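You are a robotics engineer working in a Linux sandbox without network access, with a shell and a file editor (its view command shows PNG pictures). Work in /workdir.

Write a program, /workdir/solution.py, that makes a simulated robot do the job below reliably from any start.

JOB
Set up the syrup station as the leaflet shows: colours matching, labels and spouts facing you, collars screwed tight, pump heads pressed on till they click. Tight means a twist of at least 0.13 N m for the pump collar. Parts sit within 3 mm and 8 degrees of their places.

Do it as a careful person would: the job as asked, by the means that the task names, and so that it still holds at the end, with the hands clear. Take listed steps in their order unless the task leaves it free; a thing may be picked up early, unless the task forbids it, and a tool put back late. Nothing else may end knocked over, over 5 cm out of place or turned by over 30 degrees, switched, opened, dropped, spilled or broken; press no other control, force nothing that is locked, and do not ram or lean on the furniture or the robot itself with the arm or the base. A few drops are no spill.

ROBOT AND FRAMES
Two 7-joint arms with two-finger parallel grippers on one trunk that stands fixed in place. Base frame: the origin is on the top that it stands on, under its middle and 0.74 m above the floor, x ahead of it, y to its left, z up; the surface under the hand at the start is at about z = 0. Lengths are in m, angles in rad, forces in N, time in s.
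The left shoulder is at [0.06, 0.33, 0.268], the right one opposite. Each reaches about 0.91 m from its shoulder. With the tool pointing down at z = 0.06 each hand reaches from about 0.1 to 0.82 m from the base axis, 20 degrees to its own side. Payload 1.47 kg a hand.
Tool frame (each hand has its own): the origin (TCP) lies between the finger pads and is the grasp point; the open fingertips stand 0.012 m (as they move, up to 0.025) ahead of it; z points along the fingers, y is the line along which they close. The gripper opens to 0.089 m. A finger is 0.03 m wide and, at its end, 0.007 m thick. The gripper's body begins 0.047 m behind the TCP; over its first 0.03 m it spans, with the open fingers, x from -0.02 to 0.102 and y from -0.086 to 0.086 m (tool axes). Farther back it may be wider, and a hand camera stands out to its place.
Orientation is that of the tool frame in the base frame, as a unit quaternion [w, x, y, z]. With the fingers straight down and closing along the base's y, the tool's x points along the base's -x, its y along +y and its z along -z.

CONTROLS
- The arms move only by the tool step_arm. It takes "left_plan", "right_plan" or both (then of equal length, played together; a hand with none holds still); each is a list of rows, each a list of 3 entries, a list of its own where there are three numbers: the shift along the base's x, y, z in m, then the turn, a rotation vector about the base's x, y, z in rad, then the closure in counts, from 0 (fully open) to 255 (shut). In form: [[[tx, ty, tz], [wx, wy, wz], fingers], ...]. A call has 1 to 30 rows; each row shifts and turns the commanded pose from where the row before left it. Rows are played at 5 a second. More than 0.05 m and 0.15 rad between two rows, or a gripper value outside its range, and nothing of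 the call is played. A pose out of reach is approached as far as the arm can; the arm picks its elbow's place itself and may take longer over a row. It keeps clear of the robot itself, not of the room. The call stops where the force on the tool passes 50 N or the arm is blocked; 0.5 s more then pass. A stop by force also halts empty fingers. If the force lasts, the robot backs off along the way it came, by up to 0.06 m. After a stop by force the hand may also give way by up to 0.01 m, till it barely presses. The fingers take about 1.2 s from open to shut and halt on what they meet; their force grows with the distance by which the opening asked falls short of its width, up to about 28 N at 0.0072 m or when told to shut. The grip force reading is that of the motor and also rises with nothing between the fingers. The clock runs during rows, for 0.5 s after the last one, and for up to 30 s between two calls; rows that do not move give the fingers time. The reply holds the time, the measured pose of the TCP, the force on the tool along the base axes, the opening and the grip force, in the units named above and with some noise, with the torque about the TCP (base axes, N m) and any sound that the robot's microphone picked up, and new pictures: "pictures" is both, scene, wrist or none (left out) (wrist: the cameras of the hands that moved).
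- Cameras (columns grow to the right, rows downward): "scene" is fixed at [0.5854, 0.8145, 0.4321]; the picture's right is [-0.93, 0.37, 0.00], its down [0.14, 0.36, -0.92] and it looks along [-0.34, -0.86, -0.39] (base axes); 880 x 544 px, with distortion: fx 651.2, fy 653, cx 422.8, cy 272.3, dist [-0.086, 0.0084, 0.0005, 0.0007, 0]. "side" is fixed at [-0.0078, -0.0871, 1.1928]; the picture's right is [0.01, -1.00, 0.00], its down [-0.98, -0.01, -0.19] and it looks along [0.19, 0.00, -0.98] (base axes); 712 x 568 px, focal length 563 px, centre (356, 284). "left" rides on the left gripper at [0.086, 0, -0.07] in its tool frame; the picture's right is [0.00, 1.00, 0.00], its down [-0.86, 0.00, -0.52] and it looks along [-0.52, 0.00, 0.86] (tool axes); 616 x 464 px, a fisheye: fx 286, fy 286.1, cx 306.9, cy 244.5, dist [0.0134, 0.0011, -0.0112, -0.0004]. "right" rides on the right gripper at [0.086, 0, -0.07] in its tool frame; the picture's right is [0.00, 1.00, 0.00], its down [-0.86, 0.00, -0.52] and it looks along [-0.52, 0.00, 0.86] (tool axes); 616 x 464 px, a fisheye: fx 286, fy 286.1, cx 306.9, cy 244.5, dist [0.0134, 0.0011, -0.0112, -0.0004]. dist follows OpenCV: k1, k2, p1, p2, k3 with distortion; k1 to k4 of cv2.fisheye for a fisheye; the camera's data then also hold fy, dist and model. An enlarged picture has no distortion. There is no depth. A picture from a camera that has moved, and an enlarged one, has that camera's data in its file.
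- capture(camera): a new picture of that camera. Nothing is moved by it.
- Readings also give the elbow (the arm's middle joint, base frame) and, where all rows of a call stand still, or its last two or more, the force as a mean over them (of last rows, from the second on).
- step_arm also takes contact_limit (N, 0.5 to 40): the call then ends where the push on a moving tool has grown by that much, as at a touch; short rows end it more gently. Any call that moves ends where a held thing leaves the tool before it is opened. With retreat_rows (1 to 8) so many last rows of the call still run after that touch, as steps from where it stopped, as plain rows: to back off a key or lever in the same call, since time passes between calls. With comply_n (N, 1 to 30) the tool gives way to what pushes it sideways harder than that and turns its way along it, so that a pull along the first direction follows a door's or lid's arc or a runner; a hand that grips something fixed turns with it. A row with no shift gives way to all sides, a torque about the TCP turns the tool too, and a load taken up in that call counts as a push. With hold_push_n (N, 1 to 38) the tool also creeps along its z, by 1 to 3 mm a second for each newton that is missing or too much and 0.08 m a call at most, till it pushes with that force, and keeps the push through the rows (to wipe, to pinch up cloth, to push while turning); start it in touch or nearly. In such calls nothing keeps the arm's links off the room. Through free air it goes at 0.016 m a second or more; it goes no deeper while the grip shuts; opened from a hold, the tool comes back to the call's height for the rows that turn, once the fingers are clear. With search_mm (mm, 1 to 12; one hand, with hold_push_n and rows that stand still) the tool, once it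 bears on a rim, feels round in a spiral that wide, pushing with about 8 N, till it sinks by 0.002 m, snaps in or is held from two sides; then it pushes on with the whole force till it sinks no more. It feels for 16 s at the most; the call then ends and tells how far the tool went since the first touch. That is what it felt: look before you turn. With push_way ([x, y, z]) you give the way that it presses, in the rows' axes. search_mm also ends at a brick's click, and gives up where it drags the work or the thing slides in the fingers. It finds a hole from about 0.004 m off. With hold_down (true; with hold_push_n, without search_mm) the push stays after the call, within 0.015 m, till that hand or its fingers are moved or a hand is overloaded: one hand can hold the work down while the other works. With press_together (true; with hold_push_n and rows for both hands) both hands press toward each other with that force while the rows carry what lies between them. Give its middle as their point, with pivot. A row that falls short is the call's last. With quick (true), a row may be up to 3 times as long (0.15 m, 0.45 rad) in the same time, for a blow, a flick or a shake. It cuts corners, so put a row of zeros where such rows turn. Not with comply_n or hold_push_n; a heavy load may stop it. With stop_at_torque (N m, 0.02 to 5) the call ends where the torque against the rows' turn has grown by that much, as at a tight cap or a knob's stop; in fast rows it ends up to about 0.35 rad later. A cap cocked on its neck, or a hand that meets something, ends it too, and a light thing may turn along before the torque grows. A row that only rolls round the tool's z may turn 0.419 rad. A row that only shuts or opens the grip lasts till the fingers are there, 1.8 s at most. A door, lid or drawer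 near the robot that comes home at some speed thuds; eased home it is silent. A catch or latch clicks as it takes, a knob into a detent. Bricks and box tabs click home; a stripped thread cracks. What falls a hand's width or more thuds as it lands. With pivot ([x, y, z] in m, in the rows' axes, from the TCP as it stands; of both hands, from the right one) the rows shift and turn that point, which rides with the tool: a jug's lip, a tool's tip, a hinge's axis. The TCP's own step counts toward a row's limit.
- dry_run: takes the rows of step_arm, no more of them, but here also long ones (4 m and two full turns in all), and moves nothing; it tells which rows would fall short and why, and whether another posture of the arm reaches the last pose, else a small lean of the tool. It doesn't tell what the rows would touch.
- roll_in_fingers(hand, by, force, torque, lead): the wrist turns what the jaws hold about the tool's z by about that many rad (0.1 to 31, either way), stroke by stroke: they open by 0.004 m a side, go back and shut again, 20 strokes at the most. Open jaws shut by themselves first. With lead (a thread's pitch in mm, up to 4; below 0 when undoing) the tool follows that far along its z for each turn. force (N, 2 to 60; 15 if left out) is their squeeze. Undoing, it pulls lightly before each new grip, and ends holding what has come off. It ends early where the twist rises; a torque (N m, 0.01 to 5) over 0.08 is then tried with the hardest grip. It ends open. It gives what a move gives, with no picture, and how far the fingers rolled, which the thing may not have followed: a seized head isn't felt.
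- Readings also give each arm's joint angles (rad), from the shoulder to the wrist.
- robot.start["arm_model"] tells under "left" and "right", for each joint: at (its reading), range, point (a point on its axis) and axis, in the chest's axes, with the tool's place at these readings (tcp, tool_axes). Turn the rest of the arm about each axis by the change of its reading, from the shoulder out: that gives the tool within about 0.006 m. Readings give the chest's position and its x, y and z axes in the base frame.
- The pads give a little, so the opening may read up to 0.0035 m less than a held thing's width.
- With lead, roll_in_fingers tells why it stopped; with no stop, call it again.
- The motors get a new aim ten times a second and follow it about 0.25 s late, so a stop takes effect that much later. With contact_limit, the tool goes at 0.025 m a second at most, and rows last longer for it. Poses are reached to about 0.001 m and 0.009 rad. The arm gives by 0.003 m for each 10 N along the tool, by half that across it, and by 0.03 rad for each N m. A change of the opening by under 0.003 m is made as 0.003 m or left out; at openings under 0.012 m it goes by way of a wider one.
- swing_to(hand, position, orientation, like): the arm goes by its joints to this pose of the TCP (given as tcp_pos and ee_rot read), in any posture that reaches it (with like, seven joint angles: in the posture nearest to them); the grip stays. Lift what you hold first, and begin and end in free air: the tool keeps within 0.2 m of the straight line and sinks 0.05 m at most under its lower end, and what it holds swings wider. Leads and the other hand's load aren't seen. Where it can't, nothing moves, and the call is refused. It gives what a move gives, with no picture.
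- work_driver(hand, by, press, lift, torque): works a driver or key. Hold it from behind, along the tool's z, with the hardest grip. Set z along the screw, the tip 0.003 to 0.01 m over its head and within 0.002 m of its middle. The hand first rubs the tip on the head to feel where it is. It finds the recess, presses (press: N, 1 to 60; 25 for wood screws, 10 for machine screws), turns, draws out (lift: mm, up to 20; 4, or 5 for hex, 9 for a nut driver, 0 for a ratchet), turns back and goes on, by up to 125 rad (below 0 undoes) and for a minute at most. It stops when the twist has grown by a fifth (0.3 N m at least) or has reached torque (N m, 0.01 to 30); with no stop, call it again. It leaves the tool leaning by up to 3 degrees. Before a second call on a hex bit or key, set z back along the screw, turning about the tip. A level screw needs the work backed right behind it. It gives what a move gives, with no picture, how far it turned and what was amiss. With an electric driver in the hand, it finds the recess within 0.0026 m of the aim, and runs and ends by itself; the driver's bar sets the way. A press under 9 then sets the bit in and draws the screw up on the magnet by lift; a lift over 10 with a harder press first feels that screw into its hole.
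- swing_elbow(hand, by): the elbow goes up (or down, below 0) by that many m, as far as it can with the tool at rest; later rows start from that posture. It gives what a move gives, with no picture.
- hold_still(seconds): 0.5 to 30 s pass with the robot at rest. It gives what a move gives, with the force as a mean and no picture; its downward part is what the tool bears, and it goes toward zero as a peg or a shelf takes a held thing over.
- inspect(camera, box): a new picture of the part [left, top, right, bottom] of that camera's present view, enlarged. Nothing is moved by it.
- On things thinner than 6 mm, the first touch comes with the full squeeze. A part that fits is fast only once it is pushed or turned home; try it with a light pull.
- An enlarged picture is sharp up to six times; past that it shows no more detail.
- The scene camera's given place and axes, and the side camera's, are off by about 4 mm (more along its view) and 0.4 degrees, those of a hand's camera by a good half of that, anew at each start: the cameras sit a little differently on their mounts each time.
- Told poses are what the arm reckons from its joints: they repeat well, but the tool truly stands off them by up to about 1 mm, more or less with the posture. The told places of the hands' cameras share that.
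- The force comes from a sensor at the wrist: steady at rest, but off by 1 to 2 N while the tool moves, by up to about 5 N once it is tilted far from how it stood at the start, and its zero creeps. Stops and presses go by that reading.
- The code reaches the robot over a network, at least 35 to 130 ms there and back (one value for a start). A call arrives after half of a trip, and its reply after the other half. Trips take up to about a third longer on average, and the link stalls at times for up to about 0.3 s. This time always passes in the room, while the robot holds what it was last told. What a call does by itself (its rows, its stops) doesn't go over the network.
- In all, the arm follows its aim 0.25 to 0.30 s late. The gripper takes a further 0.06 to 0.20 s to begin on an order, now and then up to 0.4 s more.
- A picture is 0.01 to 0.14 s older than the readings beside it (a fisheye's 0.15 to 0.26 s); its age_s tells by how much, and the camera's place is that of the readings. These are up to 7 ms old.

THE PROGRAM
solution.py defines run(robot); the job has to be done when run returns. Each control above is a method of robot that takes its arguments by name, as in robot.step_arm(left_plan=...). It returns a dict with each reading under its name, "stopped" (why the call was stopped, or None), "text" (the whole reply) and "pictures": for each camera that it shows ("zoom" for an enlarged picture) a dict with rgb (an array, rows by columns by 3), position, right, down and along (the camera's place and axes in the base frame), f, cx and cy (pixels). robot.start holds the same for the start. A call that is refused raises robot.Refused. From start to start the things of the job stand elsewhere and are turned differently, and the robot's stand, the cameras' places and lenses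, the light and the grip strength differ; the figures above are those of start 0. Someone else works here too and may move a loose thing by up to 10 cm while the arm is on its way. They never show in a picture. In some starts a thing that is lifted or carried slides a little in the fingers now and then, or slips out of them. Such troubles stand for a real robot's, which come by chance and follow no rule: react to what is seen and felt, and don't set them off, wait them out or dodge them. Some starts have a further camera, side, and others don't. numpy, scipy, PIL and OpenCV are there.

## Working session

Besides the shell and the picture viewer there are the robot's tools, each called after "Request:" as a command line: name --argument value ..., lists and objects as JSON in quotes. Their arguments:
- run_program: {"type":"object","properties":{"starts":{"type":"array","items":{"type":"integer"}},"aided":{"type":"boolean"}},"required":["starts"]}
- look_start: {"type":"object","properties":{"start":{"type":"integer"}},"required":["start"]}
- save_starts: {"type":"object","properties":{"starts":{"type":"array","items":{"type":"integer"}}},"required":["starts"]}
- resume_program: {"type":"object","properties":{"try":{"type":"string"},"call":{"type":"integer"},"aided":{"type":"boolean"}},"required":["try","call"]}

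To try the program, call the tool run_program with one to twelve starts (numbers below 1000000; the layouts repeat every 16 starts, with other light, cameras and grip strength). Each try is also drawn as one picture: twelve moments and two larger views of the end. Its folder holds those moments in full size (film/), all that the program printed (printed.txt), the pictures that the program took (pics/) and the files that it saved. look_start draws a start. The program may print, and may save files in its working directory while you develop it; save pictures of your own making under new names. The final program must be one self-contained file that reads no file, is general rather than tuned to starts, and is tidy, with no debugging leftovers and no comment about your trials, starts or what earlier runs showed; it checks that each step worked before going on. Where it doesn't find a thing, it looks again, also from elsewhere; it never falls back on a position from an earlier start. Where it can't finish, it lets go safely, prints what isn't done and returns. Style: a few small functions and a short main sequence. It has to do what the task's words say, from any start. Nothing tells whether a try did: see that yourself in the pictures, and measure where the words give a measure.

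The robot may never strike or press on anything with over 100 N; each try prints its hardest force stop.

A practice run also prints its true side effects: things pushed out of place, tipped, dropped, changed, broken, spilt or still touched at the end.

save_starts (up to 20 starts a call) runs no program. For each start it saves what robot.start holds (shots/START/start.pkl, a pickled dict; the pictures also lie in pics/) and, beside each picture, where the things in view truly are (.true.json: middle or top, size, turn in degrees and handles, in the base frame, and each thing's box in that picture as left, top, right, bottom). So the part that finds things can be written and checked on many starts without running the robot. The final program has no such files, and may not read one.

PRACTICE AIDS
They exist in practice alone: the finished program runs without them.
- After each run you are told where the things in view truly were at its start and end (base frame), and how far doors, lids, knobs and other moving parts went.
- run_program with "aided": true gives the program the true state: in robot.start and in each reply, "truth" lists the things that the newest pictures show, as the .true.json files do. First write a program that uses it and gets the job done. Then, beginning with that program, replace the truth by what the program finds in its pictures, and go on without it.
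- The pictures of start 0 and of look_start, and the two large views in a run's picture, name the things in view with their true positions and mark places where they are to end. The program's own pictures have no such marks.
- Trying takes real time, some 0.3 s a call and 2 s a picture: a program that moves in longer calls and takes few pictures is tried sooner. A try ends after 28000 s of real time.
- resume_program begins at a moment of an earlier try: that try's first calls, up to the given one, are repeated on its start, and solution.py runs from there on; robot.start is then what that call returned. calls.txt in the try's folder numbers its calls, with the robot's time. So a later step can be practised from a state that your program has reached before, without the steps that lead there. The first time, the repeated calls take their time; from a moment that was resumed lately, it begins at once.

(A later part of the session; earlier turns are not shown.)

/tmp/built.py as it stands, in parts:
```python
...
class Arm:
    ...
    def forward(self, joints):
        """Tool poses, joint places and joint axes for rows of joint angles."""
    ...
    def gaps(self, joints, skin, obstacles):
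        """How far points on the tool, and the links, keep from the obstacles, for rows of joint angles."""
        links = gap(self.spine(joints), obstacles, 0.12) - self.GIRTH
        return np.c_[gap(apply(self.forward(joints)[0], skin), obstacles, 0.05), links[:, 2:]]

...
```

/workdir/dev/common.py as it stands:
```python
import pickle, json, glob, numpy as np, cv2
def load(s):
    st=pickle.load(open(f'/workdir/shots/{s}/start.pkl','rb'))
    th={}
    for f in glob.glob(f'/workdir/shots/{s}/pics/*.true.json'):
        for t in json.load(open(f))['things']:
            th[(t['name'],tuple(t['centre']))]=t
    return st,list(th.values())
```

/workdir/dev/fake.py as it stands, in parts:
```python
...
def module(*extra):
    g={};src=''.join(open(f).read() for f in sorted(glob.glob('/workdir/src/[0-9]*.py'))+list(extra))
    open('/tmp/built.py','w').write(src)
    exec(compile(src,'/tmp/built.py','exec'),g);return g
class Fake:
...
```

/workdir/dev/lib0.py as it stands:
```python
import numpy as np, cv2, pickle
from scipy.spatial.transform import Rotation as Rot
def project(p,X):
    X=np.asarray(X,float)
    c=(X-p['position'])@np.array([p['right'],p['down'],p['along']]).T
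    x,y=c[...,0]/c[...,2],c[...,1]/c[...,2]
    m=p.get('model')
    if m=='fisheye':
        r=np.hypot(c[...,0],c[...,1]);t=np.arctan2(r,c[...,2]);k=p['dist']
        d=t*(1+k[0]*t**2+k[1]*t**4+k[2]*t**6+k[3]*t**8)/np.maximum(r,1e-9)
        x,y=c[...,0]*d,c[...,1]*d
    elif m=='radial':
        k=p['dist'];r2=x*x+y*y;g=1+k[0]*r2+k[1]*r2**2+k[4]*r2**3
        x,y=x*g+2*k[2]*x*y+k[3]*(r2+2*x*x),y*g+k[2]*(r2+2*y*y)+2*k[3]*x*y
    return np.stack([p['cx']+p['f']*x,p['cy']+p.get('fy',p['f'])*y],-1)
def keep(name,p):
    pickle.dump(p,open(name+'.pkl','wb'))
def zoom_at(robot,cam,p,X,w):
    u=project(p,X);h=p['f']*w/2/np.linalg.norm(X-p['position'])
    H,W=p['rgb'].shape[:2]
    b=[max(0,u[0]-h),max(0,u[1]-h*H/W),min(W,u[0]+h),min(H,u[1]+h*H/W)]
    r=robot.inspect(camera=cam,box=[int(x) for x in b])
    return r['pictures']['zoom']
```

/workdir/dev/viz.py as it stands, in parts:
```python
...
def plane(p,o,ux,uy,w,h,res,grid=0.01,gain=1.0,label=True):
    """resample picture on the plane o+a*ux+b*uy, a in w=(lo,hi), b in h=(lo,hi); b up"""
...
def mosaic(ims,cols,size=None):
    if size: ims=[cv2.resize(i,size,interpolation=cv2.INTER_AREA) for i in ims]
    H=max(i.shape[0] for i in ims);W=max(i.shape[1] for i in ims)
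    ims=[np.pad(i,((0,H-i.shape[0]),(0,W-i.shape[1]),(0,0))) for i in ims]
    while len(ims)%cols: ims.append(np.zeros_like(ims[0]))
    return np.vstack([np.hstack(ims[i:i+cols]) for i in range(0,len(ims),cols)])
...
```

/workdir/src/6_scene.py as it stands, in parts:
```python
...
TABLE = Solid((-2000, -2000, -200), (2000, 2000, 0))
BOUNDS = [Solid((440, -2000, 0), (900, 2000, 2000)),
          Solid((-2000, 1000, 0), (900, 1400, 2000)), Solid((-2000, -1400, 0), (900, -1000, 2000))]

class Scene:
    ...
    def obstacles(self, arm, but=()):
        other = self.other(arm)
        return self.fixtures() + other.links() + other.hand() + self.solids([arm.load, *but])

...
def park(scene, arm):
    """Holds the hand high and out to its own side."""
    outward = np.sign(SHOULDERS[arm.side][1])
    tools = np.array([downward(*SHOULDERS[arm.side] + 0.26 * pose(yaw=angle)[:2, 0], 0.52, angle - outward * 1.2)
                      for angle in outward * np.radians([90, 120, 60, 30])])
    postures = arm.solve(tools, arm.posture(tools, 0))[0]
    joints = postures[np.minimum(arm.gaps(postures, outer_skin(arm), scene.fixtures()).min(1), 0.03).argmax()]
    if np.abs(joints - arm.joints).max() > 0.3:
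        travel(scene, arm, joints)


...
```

Request:
run_program --starts '[16,17,18,19,20,21,22,23,24,26,27,29]' --aided true

```text
start 16: the program ran to its end; ended at 104 s after 88 calls; force stops 0; side effects: none; picture: runs/014_start16/film.png
truly, at the start (base frame, m): drip pan middle [0.102, 0.213, 0.008], turned -177.0 degrees; drip grate middle [0.319, 0.293, 0.01], turned -101.0 degrees; small grenadine bottle middle [0.553, 0.224, 0.061], turned 163.0 degrees; syrup pump middle [0.323, -0.265, 0.076], turned -90.0 degrees; small mint bottle middle [0.423, 0.206, 0.061], turned 90.0 degrees; syrup pump middle [0.323, -0.34, 0.076], turned -90.0 degrees; small lemon bottle middle [0.456, 0.393, 0.061], turned -92.0 degrees; syrup pump middle [0.323, -0.415, 0.076], turned -90.0 degrees; pump collar middle [0.18, -0.16, 0.009], turned -141.0 degrees; pump head middle [0.205, -0.531, 0.014], turned -93.0 degrees; pump collar middle [0.126, 0.101, 0.009], turned 134.0 degrees; pump head middle [0.092, -0.161, 0.014], turned 129.0 degrees; pump collar middle [0.083, -0.065, 0.009], turned -30.0 degrees; pump head middle [0.406, -0.298, 0.014], turned -115.0 degrees; pump stand middle [0.258, -0.34, 0.05], turned -90.0 degrees; syrup rack middle [0.312, -0.05, 0.021], turned -90.0 degrees
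truly, at the end (base frame, m): drip pan middle [0.102, 0.213, 0.008], turned -177.0 degrees; drip grate middle [0.319, 0.293, 0.01], turned -101.0 degrees; small grenadine bottle middle [0.553, 0.224, 0.061], turned 163.0 degrees; syrup pump middle [0.323, -0.265, 0.076], turned -90.0 degrees; small mint bottle middle [0.423, 0.206, 0.061], turned 90.0 degrees; syrup pump middle [0.323, -0.34, 0.076], turned -90.0 degrees; small lemon bottle middle [0.456, 0.393, 0.061], turned -92.0 degrees; syrup pump middle [0.323, -0.415, 0.076], turned -90.0 degrees; pump collar middle [0.18, -0.16, 0.009], turned -141.0 degrees; pump head middle [0.205, -0.531, 0.014], turned -93.0 degrees; pump collar middle [0.126, 0.101, 0.009], turned 134.0 degrees; pump head middle [0.092, -0.161, 0.014], turned 129.0 degrees; pump collar middle [0.083, -0.065, 0.009], turned -30.0 degrees; pump head middle [0.406, -0.298, 0.014], turned -115.0 degrees; pump stand middle [0.258, -0.34, 0.05], turned -90.0 degrees
unseen 0.06364922206506365 things 17 zoomed 14

start 17: the program ran to its end; ended at 117 s after 94 calls; force stops 0; side effects: none; picture: runs/014_start17/film.png
truly, at the start (base frame, m): drip pan middle [0.519, 0.464, 0.008], turned -135.0 degrees; drip grate middle [0.35, 0.494, 0.01], turned -160.0 degrees; small grenadine bottle middle [0.53, 0.357, 0.061], turned 24.0 degrees; syrup pump middle [0.295, -0.023, 0.076], turned -133.0 degrees; small mint bottle middle [0.662, 0.24, 0.061], turned 69.0 degrees; syrup pump middle [0.244, -0.078, 0.076], turned -133.0 degrees; small lemon bottle middle [0.718, 0.367, 0.061], turned -122.0 degrees; syrup pump middle [0.192, -0.133, 0.076], turned -133.0 degrees; pump collar middle [0.209, 0.241, 0.009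], turned -12.0 degrees; pump head middle [0.064, -0.138, 0.014], turned -60.0 degrees; pump collar middle [0.556, 0.142, 0.009], turned -148.0 degrees; pump head middle [0.133, -0.022, 0.024], turned -31.0 degrees; pump collar middle [0.063, 0.176, 0.009], turned 99.0 degrees; pump head middle [-0.02, 0.203, 0.014], turned -96.0 degrees; leaflet middle [0.574, -0.058, 0.133], turned -132.0 degrees; syrup rack middle [0.397, 0.168, 0.021], turned -135.0 degrees
truly, at the end (base frame, m): drip pan middle [0.519, 0.464, 0.008], turned -135.0 degrees; drip grate middle [0.35, 0.494, 0.01], turned -160.0 degrees; small grenadine bottle middle [0.53, 0.357, 0.061], turned 24.0 degrees; syrup pump middle [0.295, -0.023, 0.076], turned -133.0 degrees; small mint bottle middle [0.662, 0.24, 0.061], turned 69.0 degrees; syrup pump middle [0.244, -0.078, 0.076], turned -133.0 degrees; small lemon bottle middle [0.718, 0.367, 0.061], turned -122.0 degrees; syrup pump middle [0.192, -0.133, 0.076], turned -133.0 degrees; pump collar middle [0.209, 0.241, 0.009], turned -12.0 degrees; pump head middle [0.064, -0.138, 0.014], turned -60.0 degrees; pump collar middle [0.556, 0.142, 0.009], turned -148.0 degrees; pump head middle [0.133, -0.022, 0.024], turned -31.0 degrees; pump collar middle [0.063, 0.176, 0.009], turned 99.0 degrees; pump head middle [-0.02, 0.203, 0.014], turned -96.0 degrees
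unseen 0.08794326241134752 things 17 zoomed 15

start 18: the program ran to its end; ended at 92 s after 82 calls; force stops 0; side effects: none; picture: runs/014_start18/film.png
truly, at the start (base frame, m): drip pan middle [0.226, 0.255, 0.008], turned -177.0 degrees; drip grate middle [0.186, 0.043, 0.01], turned -101.0 degrees; small grenadine bottle middle [0.355, 0.112, 0.061], turned -78.0 degrees; syrup pump middle [0.222, -0.459, 0.076], turned -87.0 degrees; small mint bottle middle [0.051, -0.183, 0.061], turned 174.0 degrees; syrup pump middle [0.226, -0.534, 0.076], turned -87.0 degrees; small lemon bottle middle [0.482, 0.066, 0.061], turned -15.0 degrees; syrup pump middle [0.23, -0.609, 0.076], turned -87.0 degrees; pump collar middle [0.142, -0.282, 0.009], turned -95.0 degrees; pump head middle [0.301, -0.615, 0.014], turned 9.0 degrees; pump collar middle [0.436, -0.443, 0.009], turned -11.0 degrees; pump head middle [0.089, -0.493, 0.024], turned 8.0 degrees; pump collar middle [0.19, -0.13, 0.009], turned 55.0 degrees; pump head middle [0.332, -0.463, 0.014], turned -170.0 degrees; leaflet middle [0.593, -0.209, 0.133], turned -92.0 degrees; syrup rack middle [0.312, -0.25, 0.021], turned -90.0 degrees
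truly, at the end (base frame, m): drip pan middle [0.226, 0.255, 0.008], turned -177.0 degrees; drip grate middle [0.186, 0.043, 0.01], turned -101.0 degrees; small grenadine bottle middle [0.355, 0.112, 0.061], turned -78.0 degrees; syrup pump middle [0.222, -0.459, 0.076], turned -87.0 degrees; small mint bottle middle [0.051, -0.183, 0.061], turned 174.0 degrees; syrup pump middle [0.226, -0.534, 0.076], turned -87.0 degrees; small lemon bottle middle [0.482, 0.066, 0.061], turned -15.0 degrees; syrup pump middle [0.23, -0.609, 0.076], turned -87.0 degrees; pump collar middle [0.142, -0.282, 0.009], turned -95.0 degrees; pump head middle [0.301, -0.615, 0.014], turned 9.0 degrees; pump collar middle [0.436, -0.443, 0.009], turned -11.0 degrees; pump head middle [0.089, -0.493, 0.024], turned 8.0 degrees; pump collar middle [0.19, -0.13, 0.009], turned 55.0 degrees; pump head middle [0.332, -0.463, 0.014], turned -170.0 degrees; pump stand middle [0.161, -0.537, 0.05], turned -87.0 degrees
unseen 0.056577086280056574 things 17 zoomed 12

start 19: the program ran to its end; ended at 111 s after 88 calls; force stops 0; side effects: none; picture: runs/014_start19/film.png
truly, at the start (base frame, m): drip pan middle [0.193, 0.282, 0.008], turned -91.0 degrees; drip grate middle [0.3, 0.341, 0.01], turned -100.0 degrees; small grenadine bottle middle [0.416, 0.273, 0.061], turned 19.0 degrees; syrup pump middle [0.356, -0.214, 0.076], turned -92.0 degrees; small mint bottle middle [0.039, 0.106, 0.061], turned -15.0 degrees; syrup pump middle [0.353, -0.289, 0.076], turned -92.0 degrees; small lemon bottle middle [0.549, 0.407, 0.061], turned 117.0 degrees; syrup pump middle [0.35, -0.364, 0.076], turned -92.0 degrees; pump collar middle [0.138, 0.015, 0.009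], turned 52.0 degrees; pump head middle [0.362, -0.461, 0.014], turned -58.0 degrees; pump collar middle [0.432, -0.187, 0.009], turned 36.0 degrees; pump head middle [0.244, -0.262, 0.024], turned -78.0 degrees; pump collar middle [0.172, 0.095, 0.009], turned 30.0 degrees; pump head middle [0.464, 0.078, 0.014], turned 148.0 degrees; syrup rack middle [0.312, 0.0, 0.021], turned -90.0 degrees; leaflet middle [0.629, -0.016, 0.133], turned -91.0 degrees
truly, at the end (base frame, m): drip pan middle [0.193, 0.282, 0.008], turned -91.0 degrees; drip grate middle [0.3, 0.341, 0.01], turned -100.0 degrees; small grenadine bottle middle [0.416, 0.273, 0.061], turned 19.0 degrees; syrup pump middle [0.356, -0.214, 0.076], turned -92.0 degrees; small mint bottle middle [0.039, 0.106, 0.061], turned -15.0 degrees; syrup pump middle [0.353, -0.289, 0.076], turned -92.0 degrees; small lemon bottle middle [0.549, 0.407, 0.061], turned 117.0 degrees; syrup pump middle [0.35, -0.364, 0.076], turned -92.0 degrees; pump collar middle [0.138, 0.015, 0.009], turned 52.0 degrees; pump head middle [0.362, -0.461, 0.014], turned -58.0 degrees; pump collar middle [0.432, -0.187, 0.009], turned 36.0 degrees; pump head middle [0.244, -0.262, 0.024], turned -78.0 degrees; pump collar middle [0.172, 0.095, 0.009], turned 30.0 degrees; pump head middle [0.464, 0.078, 0.014], turned 148.0 degrees; pump stand middle [0.287, -0.286, 0.05], turned -92.0 degrees
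unseen 0.042492917847025496 things 17 zoomed 15

start 20: the program ran to its end; ended at 88 s after 88 calls; force stops 0; side effects: none; picture: runs/014_start20/film.png
truly, at the start (base frame, m): drip pan middle [0.164, 0.232, 0.008], turned 94.0 degrees; drip grate middle [0.351, 0.275, 0.01], turned 57.0 degrees; small grenadine bottle middle [0.226, 0.442, 0.061], turned -153.0 degrees; syrup pump middle [0.327, -0.322, 0.076], turned -95.0 degrees; small mint bottle middle [0.442, 0.1, 0.061], turned -4.0 degrees; syrup pump middle [0.32, -0.396, 0.076], turned -95.0 degrees; small lemon bottle middle [0.043, 0.178, 0.061], turned -106.0 degrees; syrup pump middle [0.314, -0.471, 0.076], turned -95.0 degrees; pump collar middle [0.432, -0.053, 0.009], turned -127.0 degrees; pump head middle [0.489, -0.178, 0.014], turned 169.0 degrees; pump collar middle [0.192, -0.179, 0.009], turned 16.0 degrees; pump head middle [0.44, -0.355, 0.014], turned 2.0 degrees; pump collar middle [0.11, -0.113, 0.009], turned 132.0 degrees; pump head middle [0.22, -0.236, 0.014], turned -109.0 degrees; syrup rack middle [0.312, -0.05, 0.021], turned -90.0 degrees; leaflet middle [0.626, 0.006, 0.133], turned -91.0 degrees
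truly, at the end (base frame, m): drip pan middle [0.164, 0.232, 0.008], turned 94.0 degrees; drip grate middle [0.351, 0.275, 0.01], turned 57.0 degrees; small grenadine bottle middle [0.226, 0.442, 0.061], turned -153.0 degrees; syrup pump middle [0.327, -0.322, 0.076], turned -95.0 degrees; small mint bottle middle [0.442, 0.1, 0.061], turned -4.0 degrees; syrup pump middle [0.32, -0.396, 0.076], turned -95.0 degrees; small lemon bottle middle [0.043, 0.178, 0.061], turned -106.0 degrees; syrup pump middle [0.314, -0.471, 0.076], turned -95.0 degrees; pump collar middle [0.432, -0.053, 0.009], turned -127.0 degrees; pump head middle [0.489, -0.178, 0.014], turned 169.0 degrees; pump collar middle [0.192, -0.179, 0.009], turned 16.0 degrees; pump head middle [0.44, -0.355, 0.014], turned 2.0 degrees; pump collar middle [0.11, -0.113, 0.009], turned 132.0 degrees; pump head middle [0.22, -0.236, 0.014], turned -109.0 degrees; pump stand middle [0.255, -0.39, 0.05], turned -95.0 degrees
unseen 0.03818953323903819 things 17 zoomed 15

start 21: the program ran to its end; ended at 120 s after 97 calls; force stops 0; side effects: none; picture: runs/014_start21/film.png
truly, at the start (base frame, m): drip pan middle [0.426, 0.574, 0.008], turned 42.0 degrees; drip grate middle [0.752, 0.375, 0.01], turned -137.0 degrees; small grenadine bottle middle [0.538, 0.347, 0.061], turned -157.0 degrees; syrup pump middle [0.269, -0.108, 0.076], turned -150.0 degrees; small mint bottle middle [0.342, 0.312, 0.061], turned -37.0 degrees; syrup pump middle [0.204, -0.146, 0.076], turned -150.0 degrees; small lemon bottle middle [0.556, 0.47, 0.061], turned 97.0 degrees; syrup pump middle [0.139, -0.183, 0.076], turned -150.0 degrees; pump collar middle [0.605, 0.232, 0.009],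 turned -45.0 degrees; pump head middle [0.204, -0.05, 0.024], turned -133.0 degrees; pump collar middle [0.235, 0.362, 0.009], turned -71.0 degrees; pump head middle [-0.048, 0.113, 0.014], turned -86.0 degrees; pump collar middle [0.1, 0.226, 0.009], turned 17.0 degrees; pump head middle [0.564, 0.146, 0.014], turned -52.0 degrees; syrup rack middle [0.397, 0.168, 0.021], turned -135.0 degrees; leaflet middle [0.572, -0.066, 0.133], turned -142.0 degrees
truly, at the end (base frame, m): drip pan middle [0.426, 0.574, 0.008], turned 42.0 degrees; drip grate middle [0.752, 0.375, 0.01], turned -137.0 degrees; small grenadine bottle middle [0.538, 0.347, 0.061], turned -157.0 degrees; syrup pump middle [0.269, -0.108, 0.076], turned -150.0 degrees; small mint bottle middle [0.342, 0.312, 0.061], turned -37.0 degrees; syrup pump middle [0.204, -0.146, 0.076], turned -150.0 degrees; small lemon bottle middle [0.556, 0.47, 0.061], turned 97.0 degrees; syrup pump middle [0.139, -0.183, 0.076], turned -150.0 degrees; pump collar middle [0.605, 0.232, 0.009], turned -45.0 degrees; pump head middle [0.204, -0.05, 0.024], turned -133.0 degrees; pump collar middle [0.235, 0.362, 0.009], turned -71.0 degrees; pump head middle [-0.048, 0.113, 0.014], turned -86.0 degrees; pump collar middle [0.1, 0.226, 0.009], turned 17.0 degrees; pump head middle [0.564, 0.146, 0.014], turned -52.0 degrees; pump stand middle [0.171, -0.089, 0.05], turned -150.0 degrees
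unseen 0.09078014184397164 things 17 zoomed 12

start 22: the program crashed; ended at 6 s after 2 calls; force stops 1, the hardest at 50 N; side effects: none; picture: runs/014_start22/film.png
truly, at the start (base frame, m): drip pan middle [0.099, 0.547, 0.008], turned -163.0 degrees; drip grate middle [0.281, 0.561, 0.01], turned -87.0 degrees; small grenadine bottle middle [0.41, 0.466, 0.061], turned 68.0 degrees; syrup pump middle [0.323, 0.024, 0.076], turned -90.0 degrees; small mint bottle middle [0.298, 0.764, 0.061], turned 75.0 degrees; syrup pump middle [0.324, -0.051, 0.076], turned -90.0 degrees; small lemon bottle middle [0.399, 0.681, 0.061], turned -85.0 degrees; syrup pump middle [0.324, -0.126, 0.076], turned -90.0 degrees; pump collar middle [0.152, 0.201, 0.009], turned -126.0 degrees; pump head middle [0.185, -0.213, 0.014], turned -72.0 degrees; pump collar middle [0.17, 0.377, 0.009], turned -66.0 degrees; pump head middle [0.063, 0.091, 0.014], turned -177.0 degrees; pump collar middle [0.386, -0.026, 0.009], turned -120.0 degrees; pump head middle [0.143, 0.097, 0.014], turned 138.0 degrees; leaflet middle [0.585, 0.138, 0.133], turned -79.0 degrees; syrup rack middle [0.312, 0.25, 0.021], turned -90.0 degrees
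truly, at the end (base frame, m): drip pan middle [0.099, 0.547, 0.008], turned -163.0 degrees; drip grate middle [0.281, 0.561, 0.01], turned -87.0 degrees; small grenadine bottle middle [0.41, 0.466, 0.061], turned 68.0 degrees; syrup pump middle [0.323, 0.024, 0.076], turned -90.0 degrees; small mint bottle middle [0.298, 0.764, 0.061], turned 75.0 degrees; syrup pump middle [0.324, -0.051, 0.076], turned -90.0 degrees; small lemon bottle middle [0.399, 0.681, 0.061], turned -85.0 degrees; syrup pump middle [0.324, -0.126, 0.076], turned -90.0 degrees; pump collar middle [0.152, 0.201, 0.009], turned -126.0 degrees; pump head middle [0.185, -0.213, 0.014], turned -72.0 degrees; pump collar middle [0.17, 0.377, 0.009], turned -66.0 degrees; pump head middle [0.063, 0.091, 0.014], turned -177.0 degrees; pump collar middle [0.386, -0.026, 0.009], turned -120.0 degrees; pump head middle [0.143, 0.097, 0.014], turned 138.0 degrees; syrup rack middle [0.312, 0.25, 0.021], turned -90.0 degrees; leaflet middle [0.585, 0.138, 0.133], turned -79.0 degrees
Traceback (most recent call last):
  File "solution.py", line 498, in run
    park(S,S.other(a))
    ~~~~^^^^^^^^^^^^^^
  File "solution.py", line 440, in park
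    travel(scene, arm, joints)
    ~~~~~~^^^^^^^^^^^^^^^^^^^^
  File "solution.py", line 425, in travel
    raise Failed(f"the {arm.side} arm was stopped on its way")
<run_path>.Failed: the right arm was stopped on its way

start 23: the program ran to its end; ended at 100 s after 92 calls; force stops 0; side effects: none; picture: runs/014_start23/film.png
truly, at the start (base frame, m): drip pan middle [0.198, 0.293, 0.008], turned -73.0 degrees; drip grate middle [0.322, 0.253, 0.01], turned -87.0 degrees; small grenadine bottle middle [0.453, 0.224, 0.061], turned 90.0 degrees; syrup pump middle [0.299, -0.294, 0.076], turned -76.0 degrees; small mint bottle middle [0.451, 0.406, 0.061], turned -98.0 degrees; syrup pump middle [0.317, -0.367, 0.076], turned -76.0 degrees; small lemon bottle middle [0.08, 0.204, 0.061], turned 100.0 degrees; syrup pump middle [0.336, -0.44, 0.076], turned -76.0 degrees; pump collar middle [0.155, 0.007, 0.009], turned 105.0 degrees; pump head middle [0.229, -0.361, 0.024], turned -82.0 degrees; pump collar middle [0.211, 0.132, 0.009], turned 84.0 degrees; pump head middle [0.19, -0.477, 0.024], turned 7.0 degrees; pump collar middle [0.153, -0.14, 0.009], turned -165.0 degrees; pump head middle [0.475, -0.324, 0.014], turned 61.0 degrees; leaflet middle [0.627, 0.008, 0.133], turned -91.0 degrees; pump stand middle [0.254, -0.383, 0.05], turned -76.0 degrees
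truly, at the end (base frame, m): drip pan middle [0.198, 0.293, 0.008], turned -73.0 degrees; drip grate middle [0.322, 0.253, 0.01], turned -87.0 degrees; small grenadine bottle middle [0.453, 0.224, 0.061], turned 90.0 degrees; syrup pump middle [0.299, -0.294, 0.076], turned -76.0 degrees; small mint bottle middle [0.451, 0.406, 0.061], turned -98.0 degrees; syrup pump middle [0.317, -0.367, 0.076], turned -76.0 degrees; small lemon bottle middle [0.08, 0.204, 0.061], turned 100.0 degrees; syrup pump middle [0.336, -0.44, 0.076], turned -76.0 degrees; pump collar middle [0.155, 0.007, 0.009], turned 105.0 degrees; pump head middle [0.229, -0.361, 0.024], turned -82.0 degrees; pump collar middle [0.211, 0.132, 0.009], turned 84.0 degrees; pump head middle [0.19, -0.477, 0.024], turned 7.0 degrees; pump collar middle [0.153, -0.14, 0.009], turned -165.0 degrees; pump head middle [0.475, -0.324, 0.014], turned 61.0 degrees; pump stand middle [0.254, -0.383, 0.05], turned -76.0 degrees
guess rack
unseen 0.04539007092198582 things 17 zoomed 15

start 24: the program crashed; ended at 234 s after 217 calls; force stops 0; side effects: none; picture: runs/014_start24/film.png
truly, at the start (base frame, m): drip pan middle [0.024, 0.545, 0.008], turned 113.0 degrees; drip grate middle [0.274, 0.477, 0.01], turned -17.0 degrees; small grenadine bottle middle [0.277, 0.604, 0.061], turned -174.0 degrees; syrup pump middle [0.223, 0.035, 0.076], turned -90.0 degrees; small mint bottle middle [0.348, 0.241, 0.061], turned 29.0 degrees; syrup pump middle [0.223, -0.04, 0.076], turned -90.0 degrees; small lemon bottle middle [0.373, 0.658, 0.061], turned 136.0 degrees; syrup pump middle [0.223, -0.115, 0.076], turned -90.0 degrees; pump collar middle [0.081, 0.237, 0.009],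 turned -141.0 degrees; pump head middle [0.34, 0.053, 0.014], turned -7.0 degrees; pump collar middle [-0.054, 0.077, 0.009], turned 34.0 degrees; pump head middle [0.047, -0.183, 0.014], turned 50.0 degrees; pump collar middle [0.28, 0.067, 0.009], turned -177.0 degrees; pump head middle [-0.006, 0.17, 0.014], turned -22.0 degrees; leaflet middle [0.512, 0.293, 0.133], turned -92.0 degrees; pump stand middle [0.158, -0.04, 0.05], turned -90.0 degrees
truly, at the end (base frame, m): drip pan middle [0.024, 0.545, 0.008], turned 113.0 degrees; drip grate middle [0.274, 0.477, 0.01], turned -17.0 degrees; small grenadine bottle middle [0.277, 0.604, 0.061], turned -174.0 degrees; syrup pump middle [0.223, 0.035, 0.076], turned -90.0 degrees; small mint bottle middle [0.348, 0.241, 0.061], turned 29.0 degrees; syrup pump middle [0.223, -0.04, 0.076], turned -90.0 degrees; small lemon bottle middle [0.373, 0.658, 0.061], turned 136.0 degrees; syrup pump middle [0.223, -0.115, 0.076], turned -90.0 degrees; pump collar middle [0.081, 0.237, 0.009], turned -141.0 degrees; pump head middle [0.34, 0.053, 0.014], turned -7.0 degrees; pump collar middle [-0.054, 0.077, 0.009], turned 34.0 degrees; pump head middle [0.047, -0.183, 0.014], turned 50.0 degrees; pump collar middle [0.28, 0.067, 0.009], turned -177.0 degrees; pump head middle [-0.006, 0.17, 0.014], turned -22.0 degrees; pump stand middle [0.158, -0.04, 0.05], turned -90.0 degrees
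guess rack
Traceback (most recent call last):
  File "solution.py", line 506, in run
    travel(S,a,J[k]);v=shoot(a,'cal',('rack',));weight[cover(v)]*=0.3
    ~~~~~~^^^^^^^^^^
  File "solution.py", line 429, in travel
    raise Failed(f"the {arm.side} arm has no free way")
<run_path>.Failed: the right arm has no free way

start 26: the program ran to its end; ended at 111 s after 88 calls; force stops 0; side effects: none; picture: runs/014_start26/film.png
truly, at the start (base frame, m): drip pan middle [0.081, 0.518, 0.008], turned -96.0 degrees; drip grate middle [0.211, 0.444, 0.01], turned -80.0 degrees; small grenadine bottle middle [0.343, 0.369, 0.061], turned -71.0 degrees; syrup pump middle [0.276, -0.075, 0.076], turned -82.0 degrees; small mint bottle middle [0.444, 0.494, 0.061], turned -5.0 degrees; syrup pump middle [0.286, -0.149, 0.076], turned -82.0 degrees; small lemon bottle middle [0.465, 0.296, 0.061], turned -75.0 degrees; syrup pump middle [0.297, -0.223, 0.076], turned -82.0 degrees; pump collar middle [0.16, 0.222, 0.009], turned -96.0 degrees; pump head middle [0.144, 0.052, 0.014], turned 92.0 degrees; pump collar middle [0.096, 0.225, 0.009], turned 68.0 degrees; pump head middle [0.148, -0.24, 0.024], turned -18.0 degrees; pump collar middle [0.129, 0.123, 0.009], turned 71.0 degrees; pump head middle [0.435, -0.088, 0.014], turned -138.0 degrees; syrup rack middle [0.312, 0.15, 0.021], turned -90.0 degrees; leaflet middle [0.62, 0.161, 0.133], turned -91.0 degrees
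truly, at the end (base frame, m): drip pan middle [0.081, 0.518, 0.008], turned -96.0 degrees; drip grate middle [0.211, 0.444, 0.01], turned -80.0 degrees; small grenadine bottle middle [0.343, 0.369, 0.061], turned -71.0 degrees; syrup pump middle [0.276, -0.075, 0.076], turned -82.0 degrees; small mint bottle middle [0.444, 0.494, 0.061], turned -5.0 degrees; syrup pump middle [0.286, -0.149, 0.076], turned -82.0 degrees; small lemon bottle middle [0.465, 0.296, 0.061], turned -75.0 degrees; syrup pump middle [0.297, -0.223, 0.076], turned -82.0 degrees; pump collar middle [0.16, 0.222, 0.009], turned -96.0 degrees; pump head middle [0.144, 0.052, 0.014], turned 92.0 degrees; pump collar middle [0.096, 0.225, 0.009], turned 68.0 degrees; pump head middle [0.148, -0.24, 0.024], turned -18.0 degrees; pump collar middle [0.129, 0.123, 0.009], turned 71.0 degrees; pump head middle [0.435, -0.088, 0.014], turned -138.0 degrees; pump stand middle [0.222, -0.158, 0.05], turned -82.0 degrees
unseen 0.04526166902404526 things 17 zoomed 16

start 27: the program crashed; ended at 285 s after 206 calls; force stops 0; side effects: none; picture: runs/014_start27/film.png
truly, at the start (base frame, m): drip pan middle [0.094, 0.032, 0.008], turned -90.0 degrees; drip grate middle [0.258, 0.066, 0.01], turned -96.0 degrees; small grenadine bottle middle [0.017, -0.184, 0.061], turned -122.0 degrees; syrup pump middle [0.189, -0.476, 0.076], turned -101.0 degrees; small mint bottle middle [0.35, -0.03, 0.061], turned -64.0 degrees; syrup pump middle [0.175, -0.549, 0.076], turned -101.0 degrees; small lemon bottle middle [0.389, 0.182, 0.061], turned -53.0 degrees; syrup pump middle [0.16, -0.623, 0.076], turned -101.0 degrees; pump collar middle [-0.08, -0.054, 0.009], turned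 160.0 degrees; pump head middle [0.348, -0.693, 0.014], turned 81.0 degrees; pump collar middle [0.338, -0.46, 0.009], turned -7.0 degrees; pump head middle [0.091, -0.466, 0.024], turned -7.0 degrees; pump collar middle [0.389, -0.573, 0.009], turned -87.0 degrees; pump head middle [0.346, -0.333, 0.014], turned 132.0 degrees; pump stand middle [0.11, -0.537, 0.05], turned -101.0 degrees; leaflet middle [0.502, -0.27, 0.133], turned -90.0 degrees
truly, at the end (base frame, m): drip pan middle [0.094, 0.032, 0.008], turned -90.0 degrees; drip grate middle [0.258, 0.066, 0.01], turned -96.0 degrees; small grenadine bottle middle [0.017, -0.184, 0.061], turned -122.0 degrees; syrup pump middle [0.189, -0.476, 0.076], turned -101.0 degrees; small mint bottle middle [0.35, -0.03, 0.061], turned -64.0 degrees; syrup pump middle [0.175, -0.549, 0.076], turned -101.0 degrees; small lemon bottle middle [0.389, 0.182, 0.061], turned -53.0 degrees; syrup pump middle [0.16, -0.623, 0.076], turned -101.0 degrees; pump collar middle [-0.08, -0.054, 0.009], turned 160.0 degrees; pump head middle [0.348, -0.693, 0.014], turned 81.0 degrees; pump collar middle [0.338, -0.46, 0.009], turned -7.0 degrees; pump head middle [0.091, -0.466, 0.024], turned -7.0 degrees; pump collar middle [0.389, -0.573, 0.009], turned -87.0 degrees; pump head middle [0.346, -0.333, 0.014], turned 132.0 degrees
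guess rack
Traceback (most recent call last):
  File "solution.py", line 506, in run
    travel(S,a,J[k]);v=shoot(a,'cal',('rack',));weight[cover(v)]*=0.3
    ~~~~~~^^^^^^^^^^
  File "solution.py", line 429, in travel
    raise Failed(f"the {arm.side} arm has no free way")
<run_path>.Failed: the left arm has no free way

start 29: the program crashed; ended at 61 s after 49 calls; force stops 1, the hardest at 62 N; side effects: none; picture: runs/014_start29/film.png
truly, at the start (base frame, m): drip pan middle [0.2, 0.566, 0.008], turned -88.0 degrees; drip grate middle [0.277, 0.57, 0.01], turned -90.0 degrees; small grenadine bottle middle [0.353, 0.476, 0.061], turned -86.0 degrees; syrup pump middle [0.335, 0.031, 0.076], turned -98.0 degrees; small mint bottle middle [0.446, 0.394, 0.061], turned 180.0 degrees; syrup pump middle [0.325, -0.043, 0.076], turned -98.0 degrees; small lemon bottle middle [0.479, 0.605, 0.061], turned 24.0 degrees; syrup pump middle [0.314, -0.118, 0.076], turned -98.0 degrees; pump collar middle [0.093, 0.418, 0.009], turned -151.0 degrees; pump head middle [0.292, -0.245, 0.014], turned -91.0 degrees; pump collar middle [0.183, 0.167, 0.009], turned 18.0 degrees; pump head middle [0.082, 0.244, 0.014], turned -103.0 degrees; pump collar middle [0.076, 0.069, 0.009], turned -23.0 degrees; pump head middle [0.039, 0.139, 0.014], turned -89.0 degrees; pump stand middle [0.26, -0.034, 0.05], turned -98.0 degrees; leaflet middle [0.61, 0.305, 0.133], turned -88.0 degrees
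truly, at the end (base frame, m): drip pan middle [0.2, 0.566, 0.008], turned -88.0 degrees; drip grate middle [0.277, 0.57, 0.01], turned -90.0 degrees; small grenadine bottle middle [0.353, 0.476, 0.061], turned -86.0 degrees; syrup pump middle [0.335, 0.031, 0.076], turned -98.0 degrees; small mint bottle middle [0.446, 0.394, 0.061], turned 180.0 degrees; syrup pump middle [0.325, -0.043, 0.076], turned -98.0 degrees; small lemon bottle middle [0.479, 0.605, 0.061], turned 24.0 degrees; syrup pump middle [0.314, -0.118, 0.076], turned -98.0 degrees; pump collar middle [0.093, 0.418, 0.009], turned -151.0 degrees; pump head middle [0.292, -0.245, 0.014], turned -91.0 degrees; pump collar middle [0.183, 0.167, 0.009], turned 18.0 degrees; pump head middle [0.082, 0.244, 0.014], turned -103.0 degrees; pump collar middle [0.076, 0.069, 0.009], turned -23.0 degrees; pump head middle [0.039, 0.139, 0.014], turned -89.0 degrees
guess rack
Traceback (most recent call last):
  File "solution.py", line 506, in run
    travel(S,a,J[k]);v=shoot(a,'cal',('rack',));weight[cover(v)]*=0.3
    ~~~~~~^^^^^^^^^^
  File "solution.py", line 425, in travel
    raise Failed(f"the {arm.side} arm was stopped on its way")
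<run_path>.Failed: the right arm was stopped on its way
```

```bash
cd /workdir; ls runs/014_start22/film runs/014_start29/film; tail -3 runs/014_start29/calls.txt; python - <<'EOF'
import sys,glob;sys.path.insert(0,'/workdir/dev')
from viz import *
ims=[cv2.imread(sorted(glob.glob(f'/workdir/runs/014_start{s}/film/*'))[-1]) for s in (22,29,24,27)]
print(ims[0].shape)
cv2.imwrite('/workdir/dev/t.png',mosaic(ims,2))
EOF
```

```text
runs/014_start22/film:
00_0s.png
01_0s.png
02_0s.png
03_6s.png
04_6s.png
05_6s.png
06_6s.png
07_6s.png
08_6s.png
09_6s.png
10_6s.png
11_6s.png

runs/014_start29/film:
00_0s.png
01_0s.png
02_7s.png
03_13s.png
04_18s.png
05_24s.png
06_35s.png
07_40s.png
08_45s.png
09_51s.png
10_59s.png
11_61s.png
47 55.3 s swing_to
48 58.5 s swing_to
49 60.6 s swing_to
(400, 640, 3)
```

View /workdir/runs/014_start22/film.png

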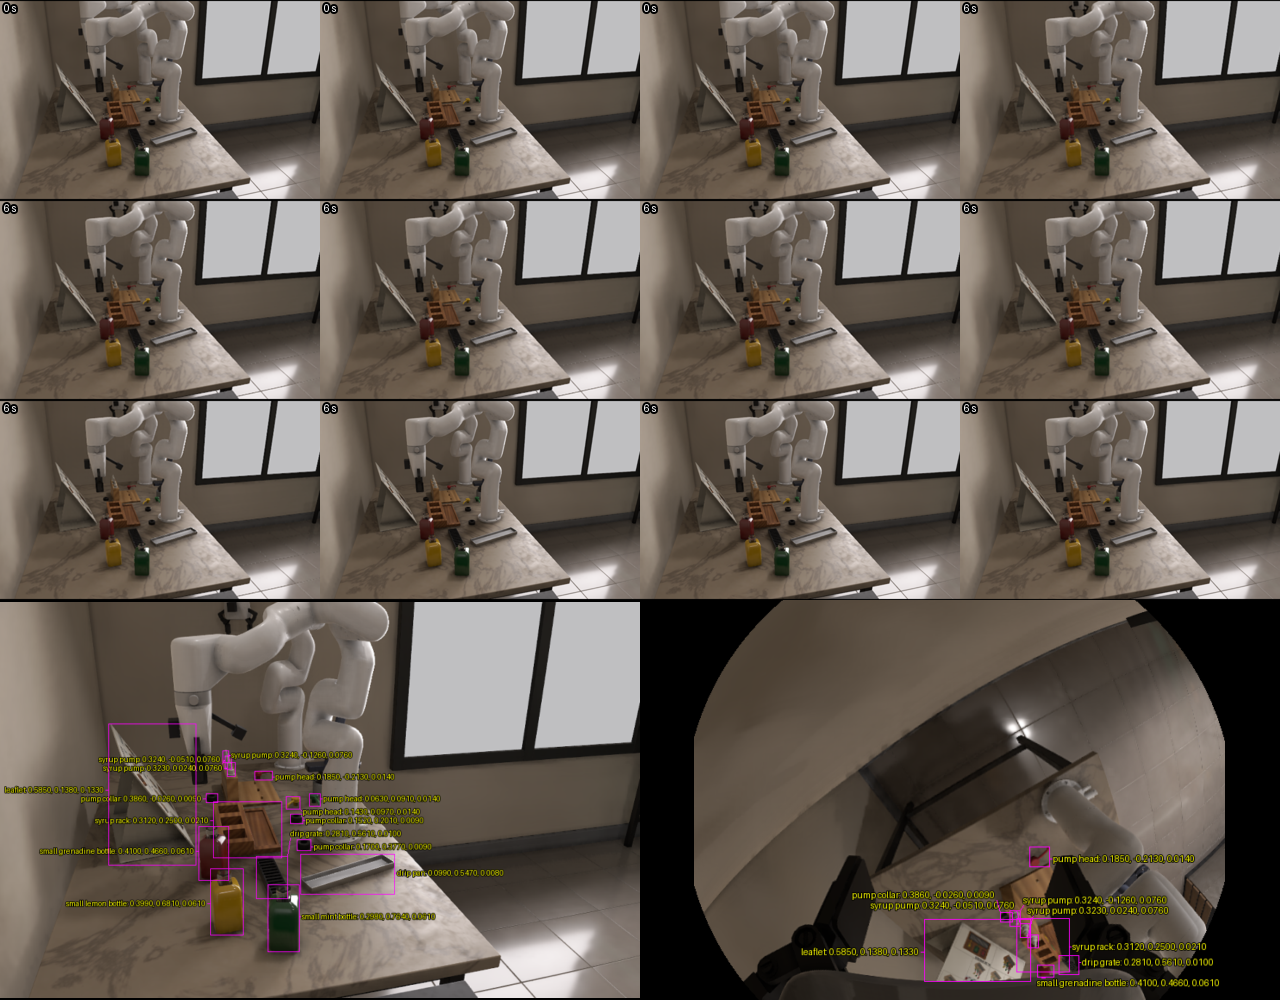

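```bash
cd /workdir/dev && python - <<'EOF'
from viz import *
from common import *
ims=[]
for s,rk in ((0,(0.312,-0.05,0)),(6,(0.312,0.25,0)),(1,(0.397,0.168,-np.pi/4))):
    st,th=load(s);p=st['pictures']['side'];a=rk[2];ux=np.array([np.cos(a),np.sin(a),0]);uy=np.array([-ux[1],ux[0],0])
    o=np.array([rk[0],rk[1],0])
    ims+=[plane(p,o+[0,0,z],-uy,ux,(-1.0,1.3),(-.8,.7),.0037,.2,gain=1.3) for z in (0,-.74)]
cv2.imwrite('t.png',mosaic(ims[::2]+ims[1::2],3))
EOF
```

```text
(no output)
```

View /workdir/dev/t.png

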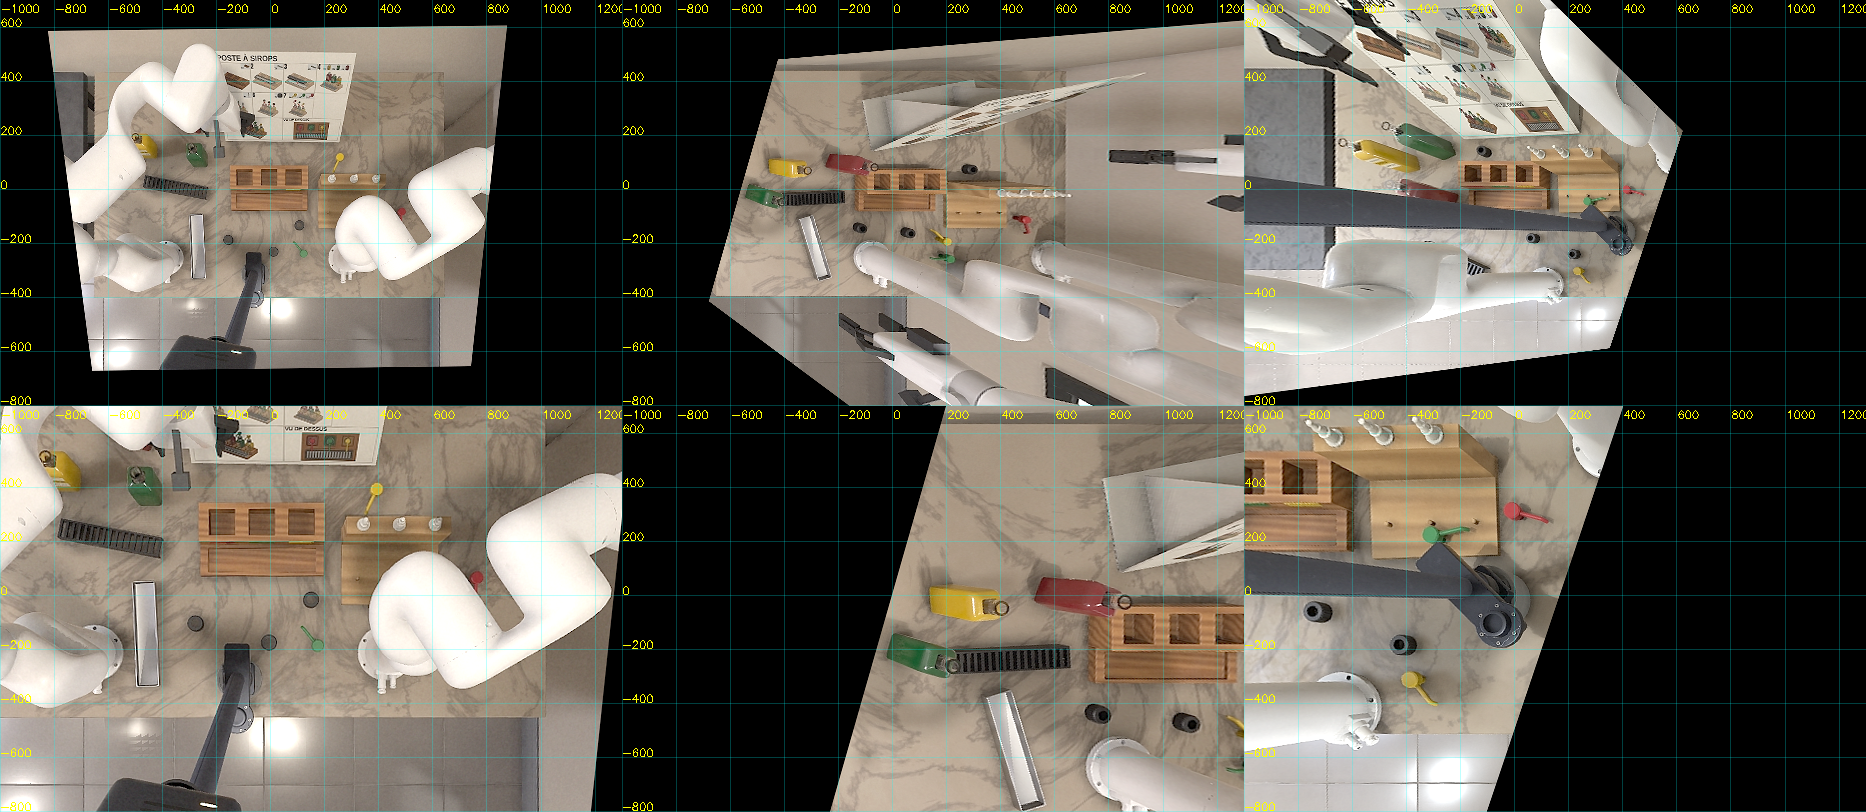

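```bash
cd /workdir && sed -i 's/Solid((440, -2000, 0)/Solid((430, -2000, 0)/; s/(-2000, 1000, 0)/(-2000, 870, 0)/; s/(900, -1000, 2000)/(900, -870, 2000)/; s/np.radians(\[90, 120, 60, 30\])/np.radians([90, 60, 30, 0])/' src/6_scene.py && cd /tmp && cat > /tmp/t2.py <<'EOF'
import sys;sys.path.insert(0,'/workdir/dev')
from fake import *
g=module('/workdir/dev/t_survey.py')
np.set_printoptions(precision=2,suppress=True,linewidth=200)
tr=g['travel']
def travel(S,a,goal):
    G=a.gaps(goal[None],g['outer_skin'](a),S.obstacles(a))[0]
    print(a.side,a.forward(goal[None])[0][0,:3,3],goal,G[:-11].min().round(3),G[-11:]);tr(S,a,goal)
g['travel']=travel
for n in (8,11): g['run'](Fake(g,n))
EOF
python /tmp/t2.py; cat /workdir/runs/014_start24/calls.txt | awk '{print $4}' | uniq -c | tail -12;  cat /workdir/runs/014_start27/calls.txt | awk '{print $4}' | uniq -c | tail -5
```

```text
guess rack
right [ 0.29 -0.46  0.52] [-0.52 -0.49  0.    1.63 -0.    2.01  1.94] 0.05 [0.05 0.05 0.07 0.07 0.07 0.07 0.07 0.07 0.07 0.07 0.07]
left [0.26 0.3  0.36] [ 0.15 -0.93  0.    2.37  0.    1.7  -1.42] 0.05 [0.05 0.05 0.07 0.07 0.07 0.07 0.07 0.07 0.07 0.07 0.07]
left [0.26 0.3  0.36] [ 0.15 -0.93  0.    2.37  0.    1.7   2.51] 0.05 [0.05 0.05 0.07 0.07 0.07 0.07 0.07 0.07 0.07 0.07 0.07]
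left [0.14 0.18 0.36] [ 1.08 -1.04  0.    2.41  0.    1.77  1.08] 0.047 [0.05 0.05 0.07 0.07 0.07 0.07 0.07 0.07 0.07 0.07 0.07]
left [0.02 0.66 0.36] [-1.69 -0.49  0.    2.12  0.    1.51 -2.48] 0.05 [0.05 0.05 0.07 0.07 0.07 0.07 0.07 0.07 0.07 0.07 0.07]
left [-0.1   0.18  0.36] [ 2.39 -0.87  0.    2.35  0.    1.67 -0.75] 0.05 [0.05 0.05 0.07 0.07 0.07 0.07 0.07 0.07 0.07 0.07 0.07]
left [0.26 0.66 0.36] [-1.03 -0.31  0.    1.98  0.    1.47 -2.6 ] 0.05 [0.05 0.05 0.07 0.07 0.07 0.07 0.07 0.07 0.07 0.07 0.07]
left [0.14 0.06 0.36] [ 1.28 -0.66  0.    2.24  0.    1.56 -0.29] 0.05 [0.05 0.05 0.07 0.07 0.07 0.07 0.07 0.07 0.07 0.07 0.07]
left [0.06 0.59 0.52] [-1.57 -0.5   0.    1.63  0.    2.01  1.94] 0.05 [0.05 0.05 0.07 0.07 0.07 0.07 0.07 0.07 0.07 0.07 0.07]
right [0.14 0.18 0.36] [ 1.42  0.14  0.    1.49 -0.    1.51  1.42] -0.016 [ 0.05  0.05  0.07  0.07  0.07  0.07  0.07  0.02 -0.02 -0.02 -0.02]
right [0.26 0.18 0.36] [ 1.2   0.27  0.    1.33 -0.    1.55 -1.94] 0.032 [0.05 0.05 0.07 0.07 0.07 0.07 0.07 0.07 0.07 0.07 0.07]
right [0.26 0.18 0.36] [ 1.2   0.27  0.    1.33 -0.    1.55  2.77] 0.05 [0.05 0.05 0.07 0.07 0.07 0.07 0.07 0.07 0.07 0.07 0.07]
right [ 0.14 -0.42  0.36] [-0.84 -1.2   0.    2.44 -0.    1.9  -0.06] 0.041 [0.05 0.05 0.07 0.07 0.07 0.07 0.07 0.07 0.07 0.07 0.07]
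right [-0.1  -0.18  0.36] [ 2.39 -0.87  0.    2.35 -0.    1.67  1.6 ] 0.05 [0.05 0.05 0.07 0.07 0.07 0.07 0.07 0.07 0.07 0.07 0.07]
right [ 0.26 -0.18  0.36] [ 0.64 -0.77  0.    2.3  -0.    1.61 -0.93] 0.05 [0.05 0.05 0.07 0.07 0.07 0.07 0.07 0.07 0.07 0.07 0.07]
right [-0.1  -0.42  0.36] [-2.63 -0.99  0.    2.39 -0.    1.74 -1.06] 0.05 [0.05 0.05 0.07 0.07 0.07 0.07 0.07 0.07 0.07 0.07 0.07]
      1 hold_still
      1 capture
      6 inspect
      4 swing_to
      1 hold_still
      1 capture
      3 inspect
      2 swing_to
      1 hold_still
      1 capture
      8 inspect
     91 swing_to
      2 swing_to
      1 hold_still
      1 capture
      1 inspect
    128 swing_toTraceback (most recent call last):
  File "/tmp/t2.py", line 10, in <module>
    for n in (8,11): g['run'](Fake(g,n))
                     ~~~~~~~~^^^^^^^^^^^
  File "/tmp/built.py", line 510, in run
    travel(S,a,J[k]);v=shoot(a,'survey');weight[cover(v)]*=0.15
    ~~~~~~^^^^^^^^^^
  File "/tmp/t2.py", line 8, in travel
    print(a.side,a.forward(goal[None])[0][0,:3,3],goal,G[:-11].min().round(3),G[-11:]);tr(S,a,goal)
                                                                                       ~~^^^^^^^^^^
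  File "/tmp/built.py", line 429, in travel
    raise Failed(f"the {arm.side} arm has no free way")
Failed: the right arm has no free way
```

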